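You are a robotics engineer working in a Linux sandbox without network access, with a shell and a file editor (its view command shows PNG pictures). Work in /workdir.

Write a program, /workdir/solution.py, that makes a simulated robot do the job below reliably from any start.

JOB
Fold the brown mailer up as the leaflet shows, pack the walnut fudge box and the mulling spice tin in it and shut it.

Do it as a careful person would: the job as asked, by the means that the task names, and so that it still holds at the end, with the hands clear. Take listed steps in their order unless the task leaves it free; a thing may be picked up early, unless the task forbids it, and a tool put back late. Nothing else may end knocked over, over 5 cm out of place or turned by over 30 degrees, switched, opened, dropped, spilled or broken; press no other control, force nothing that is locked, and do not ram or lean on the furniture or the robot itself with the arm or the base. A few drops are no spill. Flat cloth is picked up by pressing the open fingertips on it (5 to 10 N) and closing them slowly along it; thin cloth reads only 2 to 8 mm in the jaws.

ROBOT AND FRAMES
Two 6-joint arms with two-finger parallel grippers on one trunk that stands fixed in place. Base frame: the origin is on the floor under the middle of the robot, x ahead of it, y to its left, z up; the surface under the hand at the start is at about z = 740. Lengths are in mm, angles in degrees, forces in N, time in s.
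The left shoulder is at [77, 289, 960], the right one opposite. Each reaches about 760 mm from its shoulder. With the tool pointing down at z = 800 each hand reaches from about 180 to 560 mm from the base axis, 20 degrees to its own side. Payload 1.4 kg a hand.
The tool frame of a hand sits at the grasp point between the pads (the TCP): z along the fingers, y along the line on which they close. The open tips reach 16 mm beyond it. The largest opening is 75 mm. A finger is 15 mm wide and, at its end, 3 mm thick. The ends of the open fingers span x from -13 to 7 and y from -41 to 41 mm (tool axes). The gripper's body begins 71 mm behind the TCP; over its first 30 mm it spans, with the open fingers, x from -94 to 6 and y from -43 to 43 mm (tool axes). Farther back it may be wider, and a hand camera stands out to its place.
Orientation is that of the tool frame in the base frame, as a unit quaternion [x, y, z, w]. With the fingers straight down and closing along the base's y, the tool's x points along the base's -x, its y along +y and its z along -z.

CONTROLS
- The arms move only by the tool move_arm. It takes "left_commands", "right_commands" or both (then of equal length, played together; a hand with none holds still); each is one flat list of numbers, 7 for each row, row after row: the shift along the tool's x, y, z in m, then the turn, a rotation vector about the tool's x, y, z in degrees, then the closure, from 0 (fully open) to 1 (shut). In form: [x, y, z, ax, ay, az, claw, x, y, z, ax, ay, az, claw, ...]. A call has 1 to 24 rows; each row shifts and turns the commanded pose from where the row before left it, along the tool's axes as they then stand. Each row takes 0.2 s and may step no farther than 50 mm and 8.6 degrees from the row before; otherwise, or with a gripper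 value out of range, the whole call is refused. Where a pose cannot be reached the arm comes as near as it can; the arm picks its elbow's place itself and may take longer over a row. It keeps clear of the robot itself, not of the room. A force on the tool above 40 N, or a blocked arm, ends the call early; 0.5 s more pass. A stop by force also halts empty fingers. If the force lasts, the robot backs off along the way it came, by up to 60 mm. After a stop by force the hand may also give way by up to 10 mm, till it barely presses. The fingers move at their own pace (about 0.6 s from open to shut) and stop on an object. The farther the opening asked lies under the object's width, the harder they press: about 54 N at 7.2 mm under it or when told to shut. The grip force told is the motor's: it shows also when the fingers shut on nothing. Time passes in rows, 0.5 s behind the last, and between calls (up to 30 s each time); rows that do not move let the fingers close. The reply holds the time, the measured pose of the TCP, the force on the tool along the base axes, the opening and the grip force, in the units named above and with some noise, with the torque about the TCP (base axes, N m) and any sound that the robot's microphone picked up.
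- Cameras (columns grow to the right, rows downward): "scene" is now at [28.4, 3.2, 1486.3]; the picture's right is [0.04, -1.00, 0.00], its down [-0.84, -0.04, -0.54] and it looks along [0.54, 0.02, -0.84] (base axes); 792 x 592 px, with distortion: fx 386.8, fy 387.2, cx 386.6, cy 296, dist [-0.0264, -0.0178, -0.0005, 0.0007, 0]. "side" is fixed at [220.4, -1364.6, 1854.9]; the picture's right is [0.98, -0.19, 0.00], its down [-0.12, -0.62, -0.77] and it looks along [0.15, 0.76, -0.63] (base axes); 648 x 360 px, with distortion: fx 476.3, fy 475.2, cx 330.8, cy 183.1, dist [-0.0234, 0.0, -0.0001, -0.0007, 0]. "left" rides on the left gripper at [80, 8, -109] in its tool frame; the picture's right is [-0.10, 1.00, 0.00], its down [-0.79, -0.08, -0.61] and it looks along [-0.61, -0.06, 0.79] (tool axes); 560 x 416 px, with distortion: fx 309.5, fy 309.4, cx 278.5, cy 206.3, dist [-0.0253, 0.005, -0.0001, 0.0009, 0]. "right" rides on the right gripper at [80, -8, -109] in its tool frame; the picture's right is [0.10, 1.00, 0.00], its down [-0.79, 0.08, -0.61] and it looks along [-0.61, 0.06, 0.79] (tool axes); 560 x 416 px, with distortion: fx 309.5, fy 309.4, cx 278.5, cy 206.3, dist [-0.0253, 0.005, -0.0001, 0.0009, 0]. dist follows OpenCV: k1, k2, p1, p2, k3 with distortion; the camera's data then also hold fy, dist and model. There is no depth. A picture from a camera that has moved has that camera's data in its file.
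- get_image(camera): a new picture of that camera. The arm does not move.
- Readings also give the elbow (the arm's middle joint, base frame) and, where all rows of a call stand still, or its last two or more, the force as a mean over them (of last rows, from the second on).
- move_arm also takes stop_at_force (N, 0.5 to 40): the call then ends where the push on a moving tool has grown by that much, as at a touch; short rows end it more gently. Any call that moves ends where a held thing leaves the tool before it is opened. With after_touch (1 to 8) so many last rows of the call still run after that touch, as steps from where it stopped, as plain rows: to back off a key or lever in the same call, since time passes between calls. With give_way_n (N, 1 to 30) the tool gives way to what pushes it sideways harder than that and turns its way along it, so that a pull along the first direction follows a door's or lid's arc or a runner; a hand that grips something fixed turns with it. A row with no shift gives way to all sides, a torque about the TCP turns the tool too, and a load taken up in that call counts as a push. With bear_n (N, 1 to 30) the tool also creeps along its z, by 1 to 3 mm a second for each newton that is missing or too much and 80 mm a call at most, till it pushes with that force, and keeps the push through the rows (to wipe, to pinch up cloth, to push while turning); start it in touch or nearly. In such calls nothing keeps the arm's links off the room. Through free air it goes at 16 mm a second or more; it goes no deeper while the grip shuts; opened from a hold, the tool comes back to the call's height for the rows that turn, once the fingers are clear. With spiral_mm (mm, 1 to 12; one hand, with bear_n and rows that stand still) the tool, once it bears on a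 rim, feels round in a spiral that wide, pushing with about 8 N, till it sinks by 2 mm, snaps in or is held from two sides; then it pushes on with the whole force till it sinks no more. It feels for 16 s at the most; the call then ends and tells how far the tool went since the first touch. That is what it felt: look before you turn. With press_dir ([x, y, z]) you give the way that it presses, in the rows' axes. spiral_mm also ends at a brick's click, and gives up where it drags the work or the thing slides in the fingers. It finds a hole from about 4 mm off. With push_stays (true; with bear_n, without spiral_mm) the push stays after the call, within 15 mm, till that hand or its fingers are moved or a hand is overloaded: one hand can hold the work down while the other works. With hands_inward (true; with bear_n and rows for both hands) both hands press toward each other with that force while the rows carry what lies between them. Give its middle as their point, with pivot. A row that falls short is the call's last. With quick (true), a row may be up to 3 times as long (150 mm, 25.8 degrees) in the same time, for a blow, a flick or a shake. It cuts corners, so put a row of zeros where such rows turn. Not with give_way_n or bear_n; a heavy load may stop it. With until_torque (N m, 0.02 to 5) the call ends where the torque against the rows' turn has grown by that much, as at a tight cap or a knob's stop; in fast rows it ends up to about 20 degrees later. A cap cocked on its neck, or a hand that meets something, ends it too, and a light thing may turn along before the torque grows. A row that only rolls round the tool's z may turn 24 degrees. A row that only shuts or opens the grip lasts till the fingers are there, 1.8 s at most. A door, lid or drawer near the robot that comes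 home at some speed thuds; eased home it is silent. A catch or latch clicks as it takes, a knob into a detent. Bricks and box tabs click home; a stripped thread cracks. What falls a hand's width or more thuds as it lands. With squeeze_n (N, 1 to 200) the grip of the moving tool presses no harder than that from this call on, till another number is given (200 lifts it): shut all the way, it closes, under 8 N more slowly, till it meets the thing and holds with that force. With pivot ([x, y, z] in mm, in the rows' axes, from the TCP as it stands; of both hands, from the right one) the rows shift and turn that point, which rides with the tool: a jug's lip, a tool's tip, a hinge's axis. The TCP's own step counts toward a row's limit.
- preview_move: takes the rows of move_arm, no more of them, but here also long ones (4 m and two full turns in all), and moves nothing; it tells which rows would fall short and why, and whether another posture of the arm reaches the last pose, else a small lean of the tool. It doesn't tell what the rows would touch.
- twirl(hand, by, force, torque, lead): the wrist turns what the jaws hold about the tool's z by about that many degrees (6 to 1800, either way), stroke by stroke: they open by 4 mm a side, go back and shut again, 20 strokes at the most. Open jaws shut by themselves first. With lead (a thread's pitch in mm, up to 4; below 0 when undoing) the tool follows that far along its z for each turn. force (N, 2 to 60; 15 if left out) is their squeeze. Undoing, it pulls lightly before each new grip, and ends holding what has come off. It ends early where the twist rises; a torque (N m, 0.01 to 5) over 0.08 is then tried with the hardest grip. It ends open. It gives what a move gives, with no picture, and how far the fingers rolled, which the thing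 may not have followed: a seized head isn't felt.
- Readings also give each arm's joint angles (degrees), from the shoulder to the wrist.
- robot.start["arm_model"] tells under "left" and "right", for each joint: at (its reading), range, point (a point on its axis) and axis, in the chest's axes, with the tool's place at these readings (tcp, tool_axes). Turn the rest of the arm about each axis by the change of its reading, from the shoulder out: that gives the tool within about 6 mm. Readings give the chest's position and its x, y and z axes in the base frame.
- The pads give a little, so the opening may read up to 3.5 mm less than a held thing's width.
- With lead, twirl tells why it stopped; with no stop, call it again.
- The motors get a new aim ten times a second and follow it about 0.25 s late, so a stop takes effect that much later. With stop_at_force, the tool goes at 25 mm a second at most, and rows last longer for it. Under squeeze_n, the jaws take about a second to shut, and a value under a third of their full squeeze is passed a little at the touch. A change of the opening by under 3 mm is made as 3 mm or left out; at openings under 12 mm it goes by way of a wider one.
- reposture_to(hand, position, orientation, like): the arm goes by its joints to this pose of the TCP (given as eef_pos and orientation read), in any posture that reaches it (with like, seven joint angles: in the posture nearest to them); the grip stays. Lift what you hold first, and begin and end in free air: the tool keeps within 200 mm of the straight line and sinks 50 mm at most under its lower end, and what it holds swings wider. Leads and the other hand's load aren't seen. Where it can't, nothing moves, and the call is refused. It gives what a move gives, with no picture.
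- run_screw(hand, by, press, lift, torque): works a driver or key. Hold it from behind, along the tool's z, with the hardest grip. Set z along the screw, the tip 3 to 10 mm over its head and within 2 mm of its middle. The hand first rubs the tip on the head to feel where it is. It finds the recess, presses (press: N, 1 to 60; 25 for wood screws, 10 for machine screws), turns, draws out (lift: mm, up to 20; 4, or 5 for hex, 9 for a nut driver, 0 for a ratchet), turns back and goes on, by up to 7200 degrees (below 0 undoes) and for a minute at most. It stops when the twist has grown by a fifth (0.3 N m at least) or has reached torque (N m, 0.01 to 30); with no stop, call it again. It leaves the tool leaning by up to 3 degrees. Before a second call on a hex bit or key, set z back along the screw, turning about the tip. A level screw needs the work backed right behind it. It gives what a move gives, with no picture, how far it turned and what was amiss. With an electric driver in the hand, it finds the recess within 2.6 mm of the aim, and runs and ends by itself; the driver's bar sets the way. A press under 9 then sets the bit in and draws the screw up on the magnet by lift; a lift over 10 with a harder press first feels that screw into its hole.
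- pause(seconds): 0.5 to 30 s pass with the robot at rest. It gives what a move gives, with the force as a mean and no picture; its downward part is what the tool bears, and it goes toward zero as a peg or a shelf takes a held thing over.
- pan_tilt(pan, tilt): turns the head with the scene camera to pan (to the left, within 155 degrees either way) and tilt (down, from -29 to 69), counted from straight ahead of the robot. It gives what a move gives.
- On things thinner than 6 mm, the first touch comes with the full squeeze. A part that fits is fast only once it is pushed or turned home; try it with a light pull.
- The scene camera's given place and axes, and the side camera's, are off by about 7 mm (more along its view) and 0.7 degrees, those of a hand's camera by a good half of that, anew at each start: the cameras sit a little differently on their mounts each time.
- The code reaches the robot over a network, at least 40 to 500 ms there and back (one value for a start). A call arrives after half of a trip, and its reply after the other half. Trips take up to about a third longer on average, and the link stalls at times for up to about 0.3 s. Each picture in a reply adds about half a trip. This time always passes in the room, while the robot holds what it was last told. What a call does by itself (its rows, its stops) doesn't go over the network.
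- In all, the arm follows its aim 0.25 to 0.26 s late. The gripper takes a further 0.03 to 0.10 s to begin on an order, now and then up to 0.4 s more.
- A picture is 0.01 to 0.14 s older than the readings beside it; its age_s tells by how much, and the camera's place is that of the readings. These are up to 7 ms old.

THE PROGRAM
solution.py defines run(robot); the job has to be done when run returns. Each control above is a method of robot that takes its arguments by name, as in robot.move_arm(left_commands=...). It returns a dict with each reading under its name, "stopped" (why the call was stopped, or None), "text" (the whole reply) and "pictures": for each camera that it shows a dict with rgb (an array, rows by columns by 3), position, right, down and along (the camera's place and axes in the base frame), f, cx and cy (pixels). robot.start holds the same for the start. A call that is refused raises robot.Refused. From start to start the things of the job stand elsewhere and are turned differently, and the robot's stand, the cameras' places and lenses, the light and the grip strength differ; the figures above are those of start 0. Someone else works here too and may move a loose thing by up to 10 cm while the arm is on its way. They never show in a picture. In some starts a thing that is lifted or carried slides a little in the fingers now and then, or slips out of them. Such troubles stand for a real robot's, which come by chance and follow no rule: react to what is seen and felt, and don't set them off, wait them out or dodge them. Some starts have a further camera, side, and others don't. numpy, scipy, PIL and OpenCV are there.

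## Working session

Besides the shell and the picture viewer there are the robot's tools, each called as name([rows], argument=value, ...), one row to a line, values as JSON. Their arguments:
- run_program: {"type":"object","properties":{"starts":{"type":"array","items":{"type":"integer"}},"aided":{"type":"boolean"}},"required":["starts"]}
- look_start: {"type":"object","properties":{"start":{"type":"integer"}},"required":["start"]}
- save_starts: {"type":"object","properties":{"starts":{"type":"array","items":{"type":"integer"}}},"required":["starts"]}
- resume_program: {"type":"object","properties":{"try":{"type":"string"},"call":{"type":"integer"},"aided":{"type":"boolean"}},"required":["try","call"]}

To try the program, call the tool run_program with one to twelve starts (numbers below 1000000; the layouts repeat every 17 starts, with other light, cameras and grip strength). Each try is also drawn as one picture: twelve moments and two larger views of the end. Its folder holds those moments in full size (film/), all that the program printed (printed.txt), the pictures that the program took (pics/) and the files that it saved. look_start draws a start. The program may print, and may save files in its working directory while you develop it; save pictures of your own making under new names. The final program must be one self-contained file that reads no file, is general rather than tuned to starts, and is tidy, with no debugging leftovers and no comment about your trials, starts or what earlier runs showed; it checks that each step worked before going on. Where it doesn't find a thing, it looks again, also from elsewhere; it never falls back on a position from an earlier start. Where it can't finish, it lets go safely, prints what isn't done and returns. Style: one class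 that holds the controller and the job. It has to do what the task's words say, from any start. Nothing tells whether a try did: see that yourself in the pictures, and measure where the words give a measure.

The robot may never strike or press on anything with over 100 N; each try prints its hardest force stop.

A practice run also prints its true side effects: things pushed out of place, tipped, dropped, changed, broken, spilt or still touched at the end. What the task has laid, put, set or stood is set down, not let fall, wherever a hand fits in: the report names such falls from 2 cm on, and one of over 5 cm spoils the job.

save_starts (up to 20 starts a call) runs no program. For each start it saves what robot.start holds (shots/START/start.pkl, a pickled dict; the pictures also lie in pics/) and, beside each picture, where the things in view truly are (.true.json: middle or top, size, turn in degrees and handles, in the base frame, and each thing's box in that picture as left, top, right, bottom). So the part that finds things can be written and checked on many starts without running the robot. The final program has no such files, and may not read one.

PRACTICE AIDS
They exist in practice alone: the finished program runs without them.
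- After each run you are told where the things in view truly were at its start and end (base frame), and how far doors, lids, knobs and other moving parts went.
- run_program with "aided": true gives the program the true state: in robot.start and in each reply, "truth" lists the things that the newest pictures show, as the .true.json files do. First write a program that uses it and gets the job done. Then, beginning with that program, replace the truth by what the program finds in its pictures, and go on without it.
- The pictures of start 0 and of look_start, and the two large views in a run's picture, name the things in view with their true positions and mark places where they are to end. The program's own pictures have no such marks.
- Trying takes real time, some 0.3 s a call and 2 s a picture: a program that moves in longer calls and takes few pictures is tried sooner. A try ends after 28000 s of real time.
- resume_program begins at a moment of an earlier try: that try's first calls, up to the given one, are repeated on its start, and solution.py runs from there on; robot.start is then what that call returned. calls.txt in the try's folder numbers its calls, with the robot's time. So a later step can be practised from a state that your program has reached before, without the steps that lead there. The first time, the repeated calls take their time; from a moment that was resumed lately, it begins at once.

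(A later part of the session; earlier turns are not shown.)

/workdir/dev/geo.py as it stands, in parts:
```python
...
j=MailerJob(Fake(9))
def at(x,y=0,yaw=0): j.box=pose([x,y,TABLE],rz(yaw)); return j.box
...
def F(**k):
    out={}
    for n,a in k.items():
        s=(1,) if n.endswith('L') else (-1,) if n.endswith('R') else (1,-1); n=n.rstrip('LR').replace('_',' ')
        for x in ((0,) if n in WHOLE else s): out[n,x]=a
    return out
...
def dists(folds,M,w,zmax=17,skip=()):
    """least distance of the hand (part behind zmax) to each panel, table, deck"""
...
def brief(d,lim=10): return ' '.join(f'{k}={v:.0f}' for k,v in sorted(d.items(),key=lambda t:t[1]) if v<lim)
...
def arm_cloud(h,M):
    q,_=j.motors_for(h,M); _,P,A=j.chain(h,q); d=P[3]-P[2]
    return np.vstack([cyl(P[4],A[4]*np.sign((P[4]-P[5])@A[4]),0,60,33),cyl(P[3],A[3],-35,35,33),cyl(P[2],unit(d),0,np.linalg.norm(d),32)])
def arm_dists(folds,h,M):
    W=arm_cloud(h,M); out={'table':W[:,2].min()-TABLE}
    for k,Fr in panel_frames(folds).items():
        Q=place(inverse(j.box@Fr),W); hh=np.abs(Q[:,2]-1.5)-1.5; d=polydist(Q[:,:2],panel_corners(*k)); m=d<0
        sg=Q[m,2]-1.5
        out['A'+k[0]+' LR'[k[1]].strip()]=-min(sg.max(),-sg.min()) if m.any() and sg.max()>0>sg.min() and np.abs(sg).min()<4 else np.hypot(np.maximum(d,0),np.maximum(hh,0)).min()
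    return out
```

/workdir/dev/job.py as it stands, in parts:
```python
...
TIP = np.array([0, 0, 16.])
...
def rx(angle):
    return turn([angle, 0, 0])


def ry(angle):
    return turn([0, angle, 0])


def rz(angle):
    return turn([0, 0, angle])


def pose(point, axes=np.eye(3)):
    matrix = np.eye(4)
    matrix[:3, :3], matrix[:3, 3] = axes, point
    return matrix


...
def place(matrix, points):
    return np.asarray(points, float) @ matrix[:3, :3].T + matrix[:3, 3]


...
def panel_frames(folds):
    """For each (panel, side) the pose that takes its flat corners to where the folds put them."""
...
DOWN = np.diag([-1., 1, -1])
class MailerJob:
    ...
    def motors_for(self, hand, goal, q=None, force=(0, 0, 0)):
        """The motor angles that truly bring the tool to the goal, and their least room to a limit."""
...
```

resume_program(try="054_start4", call=239, aided=true)

```text
start 4: the program ran to its end; ended at 776 s after 95 calls; force stops 0; side effects: none; picture: runs/056_start4/film.png
truly, at the start (base frame, mm): brown mailer middle [272.0, -24.0, 741.0], turned -107.0 degrees; walnut fudge box middle [328.0, 281.0, 750.0], turned -102.0 degrees; brown mailer inside top [276.0, -25.0, 743.0], turned -107.0 degrees; mulling spice tin middle [344.0, -349.0, 749.0], turned -73.0 degrees; brown mailer left outer wall middle [309.0, 101.0, 741.0], turned to -0.0 degrees (shut 90.0, open 0.0); brown mailer left wall top middle [319.0, 134.0, 741.0], turned to 0.0 degrees (shut 90.0, open 0.0); brown mailer left inner wall middle [329.0, 167.0, 741.0], turned to 0.0 degrees (shut 90.0, open 0.0); brown mailer left back ear middle [392.0, 67.0, 741.0], turned to 0.0 degrees (shut 90.0, open 0.0); brown mailer left front ear middle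 [221.0, 118.0, 741.0], turned to -0.0 degrees (shut 90.0, open 0.0); brown mailer back wall middle [359.0, -49.0, 741.0], turned to -0.0 degrees (shut 90.0, open 0.0); brown mailer front wall middle [186.0, 2.0, 741.0], turned to 0.0 degrees (shut 90.0, open 0.0); brown mailer right back ear middle [324.0, -165.0, 741.0], turned to 0.0 degrees (shut 90.0, open 0.0); brown mailer right outer wall middle [236.0, -148.0, 741.0], turned to -0.0 degrees (shut 90.0, open 0.0); brown mailer left lid wing middle [477.0, 31.0, 741.0], turned to 0.0 degrees (shut 90.0, open 0.0); brown mailer right wall top middle [226.0, -182.0, 741.0], turned to 0.0 degrees (shut 90.0, open 0.0); brown mailer right inner wall middle [216.0, -215.0, 741.0], turned to 0.0 degrees (shut 90.0, open 0.0)
truly, at the end (base frame, mm): brown mailer middle [405.0, -1.0, 741.0], turned -92.0 degrees; walnut fudge box middle [414.0, -6.0, 753.0], turned -91.0 degrees; mulling spice tin middle [413.0, -3.0, 772.0], turned 89.0 degrees; teal t-shirt middle [506.0, -629.0, 774.0], its own corners (two of the hem, then the upper outer ends) [[506.0, -698.0, 742.0], [507.0, -641.0, 741.0], [600.0, -601.0, 741.0], [425.0, -688.0, 745.0]], the middle of its top edge [512.0, -538.0, 741.0], 21% lying open; brown mailer right wall top middle [403.0, -97.0, 805.0], turned to 80.3 degrees (shut 90.0, open 0.0); brown mailer right lid wing middle [399.0, -86.0, 818.0], turned to 95.5 degrees (shut 90.0, open 0.0); brown mailer left wall top middle [408.0, 94.0, 805.0], turned to 87.0 degrees (shut 90.0, open 0.0); brown mailer left lid wing middle [404.0, 84.0, 818.0], turned to 94.3 degrees (shut 90.0, open 0.0); brown mailer right outer wall middle [402.0, -100.0, 773.0], turned to 89.6 degrees (shut 90.0, open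 0.0); brown mailer right inner wall middle [403.0, -93.0, 775.0], turned to 99.0 degrees (shut 90.0, open 0.0); brown mailer left outer wall middle [408.0, 97.0, 773.0], turned to 89.6 degrees (shut 90.0, open 0.0); brown mailer tuck flap middle [341.0, 0.0, 877.0], turned to 17.4 degrees (shut 90.0, open 0.0)
truly, parts that move: brown mailer left outer wall turns from 90 (shut) to 0 (open) degrees: -0 at the start, -0 to 89.6 on the way, 89.6 at the end; brown mailer left wall top turns from 90 (shut) to 0 (open) degrees: 0 at the start, 0 to 87.1 on the way, 87 at the end; brown mailer left inner wall turns from 90 (shut) to 0 (open) degrees: 0 at the start, 0 to 92.3 on the way, 92.3 at the end; brown mailer left back ear turns from 90 (shut) to 0 (open) degrees: 0 at the start, 0 to 0 on the way, 0 at the end; brown mailer left front ear turns from 90 (shut) to 0 (open) degrees: -0 at the start, -0 to -0 on the way, -0 at the end; brown mailer back wall turns from 90 (shut) to 0 (open) degrees: -0 at the start, -0 to 91.3 on the way, 91.2 at the end; brown mailer front wall turns from 90 (shut) to 0 (open) degrees: 0 at the start, 0 to 91.3 on the way, 91 at the end; brown mailer right back ear turns from 90 (shut) to 0 (open) degrees: 0 at the start, 0 to 0 on the way, 0 at the end
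.1,-173.7,132.9] F[2,-1,-1] w0 g4
308 free box [394.0, -1.0, 741.0] -90.0 0 bw=89 fw=90 liw=92 llw=94 low=90 lwt=87 lid=-1 riw=99 rlw=96 row=90 rwt=80
== wings: call 310 t=708.8 cpu=2
313 top box [394.0, -1.0, 741.0] -90.0 0 bw=89 fw=90 liw=92 llw=94 low=90 lwt=87 lid=-1 riw=99 rlw=96 row=90 rwt=80
     r [-11.0,-96.1,65.8] F[-1,-2,21] w7 g0
315 lid50 box [394.0, -1.0, 741.0] -90.0 0 bw=91 fw=90 liw=92 llw=94 low=90 lwt=87 lid=47 riw=99 rlw=96 row=90 rwt=80 tf=3
     l [-50.2,-31.2,161.3] F[3,-1,2] w0 g19 r [-11.1,-96.0,65.9] F[-1,-4,21] w7 g0
316 lid88 box [394.0, -1.0, 741.0] -90.0 0 bw=91 fw=90 liw=92 llw=94 low=90 lwt=87 lid=86 riw=99 rlw=96 row=90 rwt=80 tf=3
     l [-88.4,-30.4,73.3] F[1,0,2] w0 g18 r [-11.1,-96.0,65.9] F[0,-3,20] w7 g0
317 over box [394.0, -1.0, 741.0] -90.0 0 bw=91 fw=91 liw=92 llw=94 low=90 lwt=87 lid=87 riw=99 rlw=96 row=90 rwt=80 tf=45
     l [-78.8,-27.4,49.2] F[-8,3,11] w0 g19 r [-10.9,-96.0,65.9] F[0,-4,18] w7 g0
318 up box [405.0, -1.0, 741.0] -92.0 0 bw=90 fw=91 liw=92 llw=94 low=90 lwt=87 lid=72 riw=99 rlw=96 row=90 rwt=80 tf=20
     l [-48.6,-32.2,102.6] F[-1,1,0] w0 g18 r [-10.6,-94.1,66.7]/[-10.3,-102.8,60.4] F[-3,-1,13] w8 g4
320 in box [405.0, -1.0, 741.0] -92.0 0 bw=91 fw=91 liw=92 llw=94 low=90 lwt=87 lid=73 riw=99 rlw=96 row=90 rwt=80 tf=20
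     l [-50.9,-32.7,98.9] F[0,1,2] w0 g19 r [-10.6,-94.0,66.7]/[-10.2,-102.7,60.4] F[-2,0,13] w8 g4
321 down box [405.0, -1.0, 741.0] -92.0 0 bw=91 fw=91 liw=92 llw=94 low=90 lwt=87 lid=85 riw=99 rlw=96 row=90 rwt=80 tf=20
     l [-57.5,-33.5,73.4] F[-2,0,2] w0 g20 r [-10.5,-94.0,66.7]/[-10.1,-102.7,60.4] F[-3,0,13] w8 g4
322 loose box [405.0, -1.0, 741.0] -92.0 0 bw=91 fw=91 liw=92 llw=94 low=90 lwt=87 lid=81 riw=99 rlw=96 row=90 rwt=80 tf=20
     l [-97.8,-34.3,72.6] F[2,-2,0] w0 g19 r [-11.2,-93.2,66.8]/[-10.8,-101.8,60.4] F[3,-2,14] w8 g4
== tucked: call 323 t=739.6 cpu=3
325 shut box [405.0, -1.0, 741.0] -92.0 0 bw=91 fw=91 liw=92 llw=94 low=90 lwt=87 lid=88 riw=99 rlw=96 row=90 rwt=80 tf=18
     l [-61.2,12.3,67.3] F[0,3,25] w0 g19 r [-11.1,-93.3,66.7]/[-10.7,-101.9,60.3] F[2,-1,12] w8 g4
328 dwelt box [405.0, -1.0, 741.0] -92.0 0 bw=91 fw=91 liw=92 llw=94 low=90 lwt=87 lid=88 riw=99 rlw=96 row=90 rwt=80 tf=17
     l [-61.3,12.2,67.3] F[-1,3,24] w0 g19
332 end (bw~[129, 129]) box [405.0, -1.0, 741.0] -92.0 0 llw=94 low=90 lwt=87 riw=99 rlw=96 row=90 rwt=80 tf=17
334 end (bw~[129, 129]) box [405.0, -1.0, 741.0] -92.0 0 llw=94 low=90 lwt=87 riw=99 rlw=96 row=90 rwt=80 tf=17
```

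```bash
cd /workdir && cut -c1-190 runs/056_start4/printed.txt | sed 's/lbe=90 //; s/lfe=90 //; s/rbe=90 //; s/rfe=90 //; s/low=90 //; s/row=90 //' | head -44
```

```text
244 seated box [395.0, -1.0, 741.0] -90.0 0 bw=91 fw=89 liw=92 llw=-10 lwt=87 riw=99 rlw=-10 rwt=80
     r [-19.4,-94.3,64.2] F[-2,0,25] w5 g0
245 off box [395.0, -1.0, 741.0] -90.0 0 bw=91 fw=89 liw=92 llw=-10 lwt=87 riw=99 rlw=-10 rwt=80
     r [-19.4,-94.3,90.9] F[-1,0,-1] w5 g0
247 seated (bw~[89, 89]) box [395.0, -1.0, 741.0] -90.0 0 liw=92 llw=-10 lwt=87 riw=99 rlw=-10 rwt=80
258 set box [395.0, -1.0, 741.0] -90.0 0 bw=91 fw=89 liw=92 llw=-10 lwt=87 riw=99 rlw=-10 rwt=80
     l [34.9,5.7,21.9]/[-16.5,5.6,8.1] F[-2,2,-1] w51 g7
259 open box [395.0, -1.0, 741.0] -90.0 0 bw=91 fw=89 liw=92 llw=-10 lwt=87 riw=99 rlw=-9 rwt=80
     l [40.1,5.9,22.6]/[-19.1,5.7,6.4] F[0,-2,0] w59 g0
fudge [([404.0, -5.0, 753.0], -90.0, 0), ([365.0, -389.0, 749.0], 0.0, 0)]
273 set box [395.0, -1.0, 741.0] -90.0 0 bw=91 fw=89 liw=92 llw=-10 lwt=87 riw=99 rlw=-9 rwt=80
     r [-16.4,-7.2,28.5]/[34.0,-7.3,42.0] F[-1,0,0] w50 g10
274 open box [395.0, -1.0, 741.0] -90.0 0 bw=91 fw=89 liw=92 llw=-10 lwt=87 riw=99 rlw=-9 rwt=80
     r [-19.9,-6.6,26.8]/[37.1,-6.7,42.1] F[-1,-2,0] w57 g0
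both [([404.0, -5.0, 753.0], -90.0, 0), ([403.0, -3.0, 772.0], 90.0, 0)]
277  (bw~[89, 89]) box [395.0, -1.0, 741.0] -90.0 0 liw=92 llw=-10 lwt=87 riw=99 rlw=-9 rwt=80
== packed: call 278 t=624.3 cpu=1
286 wing box [394.0, -1.0, 741.0] -90.0 0 bw=88 fw=89 liw=92 llw=161 lwt=87 lid=-5 riw=99 rlw=-9 rwt=80
     l [44.7,44.7,119.8] F[-2,2,0] w0 g36
287 dwelt box [394.0, -1.0, 741.0] -90.0 0 bw=88 fw=89 liw=92 llw=161 lwt=87 lid=-5 riw=99 rlw=-9 rwt=80
     l [44.7,44.7,119.8] F[-2,2,0] w0 g36
288 loose box [394.0, -1.0, 741.0] -90.0 0 bw=89 fw=89 liw=92 llw=94 lwt=87 lid=-2 riw=99 rlw=-9 rwt=80
     l [20.1,173.5,133.9] F[-2,0,0] w0 g36
293 free box [394.0, -1.0, 741.0] -90.0 0 bw=89 fw=89 liw=92 llw=94 lwt=87 lid=-1 riw=99 rlw=-9 rwt=80
301 wing box [394.0, -1.0, 741.0] -90.0 0 bw=88 fw=89 liw=92 llw=94 lwt=87 lid=-5 riw=99 rlw=163 rwt=80
     r [44.1,-44.4,119.9] F[-2,-1,1] w0 g4
302 dwelt box [394.0, -1.0, 741.0] -90.0 0 bw=88 fw=89 liw=92 llw=94 lwt=87 lid=-5 riw=99 rlw=163 rwt=80
     r [44.1,-44.4,119.9] F[-2,-1,1] w0 g4
303 loose box [394.0, -1.0, 741.0] -90.0 0 bw=89 fw=89 liw=92 llw=94 lwt=87 lid=-2 riw=99 rlw=96 rwt=80
     r [18.1,-173.7,132.9] F[2,-1,-1] w0 g4
308 free box [394.0, -1.0, 741.0] -90.0 0 bw=89 fw=90 liw=92 llw=94 lwt=87 lid=-1 riw=99 rlw=96 rwt=80
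== wings: call 310 t=708.8 cpu=2
313 top box [394.0, -1.0, 741.0] -90.0 0 bw=89 fw=90 liw=92 llw=94 lwt=87 lid=-1 riw=99 rlw=96 rwt=80
     r [-11.0,-96.1,65.8] F[-1,-2,21] w7 g0
315 lid50 box [394.0, -1.0, 741.0] -90.0 0 bw=91 fw=90 liw=92 llw=94 lwt=87 lid=47 riw=99 rlw=96 rwt=80 tf=3
     l [-50.2,-31.2,161.3] F[3,-1,2] w0 g19 r [-11.1,-96.0,65.9] F[-1,-4,21] w7 g0
316 lid88 box [394.0, -1.0, 741.0] -90.0 0 bw=91 fw=90 liw=92 llw=94 lwt=87 lid=86 riw=99 rlw=96 rwt=80 tf=3
     l [-88.4,-30.4,73.3] F[1,0,2] w0 g18 r [-11.1,-96.0,65.9] F[0,-3,20] w7 g0
317 over box [394.0, -1.0, 741.0] -90.0 0 bw=91 fw=91 liw=92 llw=94 lwt=87 lid=87 riw=99 rlw=96 rwt=80 tf=45
     l [-78.8,-27.4,49.2] F[-8,3,11] w0 g19 r [-10.9,-96.0,65.9] F[0,-4,18] w7 g0
318 up box [405.0, -1.0, 741.0] -92.0 0 bw=90 fw=91 liw=92 llw=94 lwt=87 lid=72 riw=99 rlw=96 rwt=80 tf=20
     l [-48.6,-32.2,102.6] F[-1,1,0] w0 g18 r [-10.6,-94.1,66.7]/[-10.3,-102.8,60.4] F[-3,-1,13] w8 g4
320 in box [405.0, -1.0, 741.0] -92.0 0 bw=91 fw=91 liw=92 llw=94 lwt=87 lid=73 riw=99 rlw=96 rwt=80 tf=20
     l [-50.9,-32.7,98.9] F[0,1,2] w0 g19 r [-10.6,-94.0,66.7]/[-10.2,-102.7,60.4] F[-2,0,13] w8 g4
```

```bash
cd /workdir
cat > dev/t14.py <<'E'
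from geo import *
np.set_printoptions(precision=0,suppress=True)
base=dict(back=90,front=89,outer=90,top=90,inner=90,front_ear=90,back_ear=90,wing=95)
for bx in (390,410):
  at(bx,0)
  for al in (45,55,65):
    for lam,tau in ((0,0),(0,60),(0,75),(0,85),(0,95)):
        Fr=panel_frames(F(back=90,lid=lam,tuck=tau))['tuck',0]
        R=ry(-lam-tau)@rx(al-90)@rz(-90)@DOWN; M=j.box@pose(place(Fr,[250,50,1.5])-R@TIP,R)
        q,r=j.motors_for(1,M); fo=F(**base,lid=lam,tuck=tau); W=arm_cloud(1,M)
        print(bx,al,tau,'r %.0f'%r,q,brief(dists(fo,M,5,skip=('tuck','floor')),20),brief(arm_dists(fo,1,M),25),'armx %.0f'%W[:,0].min(),W[W[:,0].argmin()],'deck %.0f'%(np.maximum(W[:,0]-170,W[:,2]-900)-10).min())
E
cd dev; python3 t14.py
```

```text
390 45 0 r 39 [ 21.  28.  83.  49.  48. -61.] lid=10  armx 182 [ 182.  220. 1181.] deck 221
390 45 60 r 29 [ 33.   7. 146. -42.  74. -74.] lid=9  armx 77 [  77.  263. 1207.] deck 88
390 45 75 r 16 [ 35.  19. 154. -72.  79. -81.] lid=9 wingL=15  armx 116 [ 116.  235. 1201.] deck 32
390 45 85 r -5 [ 35.  31. 155. -93.  80. -87.] deck=-7 wingL=7 lid=8  armx 156 [ 156.  206. 1183.] deck 0
390 45 95 r -99 [  35.   45.  154. -100.   80.  -93.] deck=-7 wingL=-2 lid=8  armx 164 [164. 183. 900.] deck -15
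390 55 0 r 30 [ 25.  32.  74.  58.  58. -60.] lid=11  armx 190 [ 190.  204. 1184.] deck 233
390 55 60 r 32 [ 39.   6. 143. -36.  90. -71.] lid=9  armx 71 [  71.  263. 1206.] deck 99
390 55 75 r 21 [ 41.  18. 152. -67.  95. -80.] lid=9 wingL=18  armx 105 [ 105.  230. 1202.] deck 38
390 55 85 r -2 [ 42.  31. 153. -90.  97. -86.] deck=-7 wingL=8 lid=9  armx 143 [ 143.  194. 1183.] deck -3
390 55 95 r -99 [  42.   45.  152. -100.   97.  -93.] deck=-27 wingL=0 lid=9  armx 155 [155. 167. 896.] deck -24
390 65 0 r 21 [ 29.  37.  64.  67.  68. -59.] lid=12  armx 201 [ 201.  187. 1171.] deck 230
390 65 60 r 36 [ 44.   8. 139. -29. 104. -69.] lid=10  armx 73 [  73.  248. 1211.] deck 108
390 65 75 r 26 [ 47.  18. 148. -62. 111. -78.] lid=10  armx 100 [ 100.  224. 1200.] deck 44
390 65 85 r 2 [ 48.  31. 150. -86. 113. -85.] deck=-7 lid=10 wingL=13  armx 133 [ 133.  185. 1181.] deck -2
390 65 95 r -99 [  48.   45.  148. -100.  113.  -94.] deck=-39 wingL=7 lid=10  armx 153 [153. 144. 892.] deck -25
410 45 0 r 36 [ 20.  33.  76.  52.  48. -62.] lid=10  armx 201 [ 201.  216. 1170.] deck 223
410 45 60 r 33 [ 30.  10. 142. -41.  72. -74.] lid=9  armx 91 [  91.  257. 1204.] deck 88
410 45 75 r 18 [ 32.  21. 150. -70.  76. -82.] lid=9 wingL=15  armx 126 [ 126.  235. 1197.] deck 35
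410 45 85 r -2 [ 33.  32. 151. -90.  78. -87.] wingL=7 lid=8 deck=10  armx 163 [ 163.  212. 1179.] deck 11
410 45 95 r -99 [  33.   44.  149. -100.   78.  -93.] wingL=-2 lid=8 deck=12  armx 185 [185. 177. 901.] deck 5
410 55 0 r 27 [ 24.  37.  66.  61.  58. -62.] lid=11  armx 209 [ 209.  199. 1171.] deck 230
410 55 60 r 35 [ 36.   9. 140. -35.  88. -72.] lid=9  armx 84 [  84.  255. 1204.] deck 99
410 55 75 r 22 [ 39.  20. 148. -66.  93. -80.] lid=9 wingL=18  armx 116 [ 116.  229. 1198.] deck 38
410 55 85 r 1 [ 39.  32. 150. -87.  94. -86.] deck=-6 wingL=8 lid=9  armx 151 [ 151.  199. 1179.] deck 7
410 55 95 r -99 [  39.   45.  148. -100.   94.  -93.] deck=-9 wingL=0 lid=9  armx 175 [175. 160. 896.] deck -5
410 65 0 r 17 [ 27.  42.  55.  71.  68. -60.] lid=12  armx 220 [ 220.  183. 1165.] deck 214
410 65 60 r 40 [ 42.  11. 135. -28. 102. -70.] lid=10  armx 85 [  85.  240. 1208.] deck 107
410 65 75 r 27 [ 44.  21. 144. -61. 108. -79.] lid=10  armx 111 [ 111.  221. 1196.] deck 43
410 65 85 r 4 [ 45.  32. 146. -84. 110. -86.] deck=-6 lid=10 wingL=13  armx 142 [ 142.  188. 1177.] deck 3
410 65 95 r -99 [  45.   46.  144. -100.  110.  -93.] deck=-21 wingL=7 lid=10  armx 171 [171. 138. 893.] deck -9
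```

```bash
cd /workdir && ls src dev runs | head -150
```

```text
dev:
a1.py
a2.py
a3.py
a4.py
a5.py
a6.py
a7.py
a8.py
a9.py
e10.py
e11.py
e12.py
e13.py
e14.py
e15.py
e16.py
e17.py
e18.py
e19.py
e2.py
e20.py
e21.py
e22.py
e23.py
e24.py
e25.py
e26.py
e27.py
e28.py
e29.py
e3.py
e30.py
e4.py
e5.py
e6.py
e7.py
e8.py
e9.py
fake.py
fit.py
geo.py
harness.py
job.py
lib.py
mk.sh
sheet.py
t1.py
t10.py
t11.py
t12.py
t13.py
t14.py
t2.py
t3.py
t4.py
t5.py
t6.py
t7.py
t8.py
t9.py
vis.py

runs:
002_start9
003_start9
004_start9
005_start9
006_start9
007_start9
008_start9
009_start9
010_start9
011_start9
012_start9
013_start0
013_start8
014_start9
015_start9
016_start9
017_start9
018_start9
019_start9
020_start9
021_start9
022_start9
023_start9
024_start9
025_start9
026_start9
027_start9
028_start9
029_start9
030_start9
031_start9
032_start9
033_start9
034_start9
035_start9
036_start9
037_start9
038_start9
039_start9
040_start9
041_start9
042_start9
043_start9
044_start9
045_start9
046_start9
047_start9
048_start9
049_start0
049_start14
049_start8
050_start14
050_start4
050_start8
051_start4
052_start9
053_start9
054_start4
055_start4
056_start4

src:
0_head.py
1_arm.py
2_see.py
3_cal.py
4_things.py
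5_fold.py
6_sides.py
7_lid.py
```

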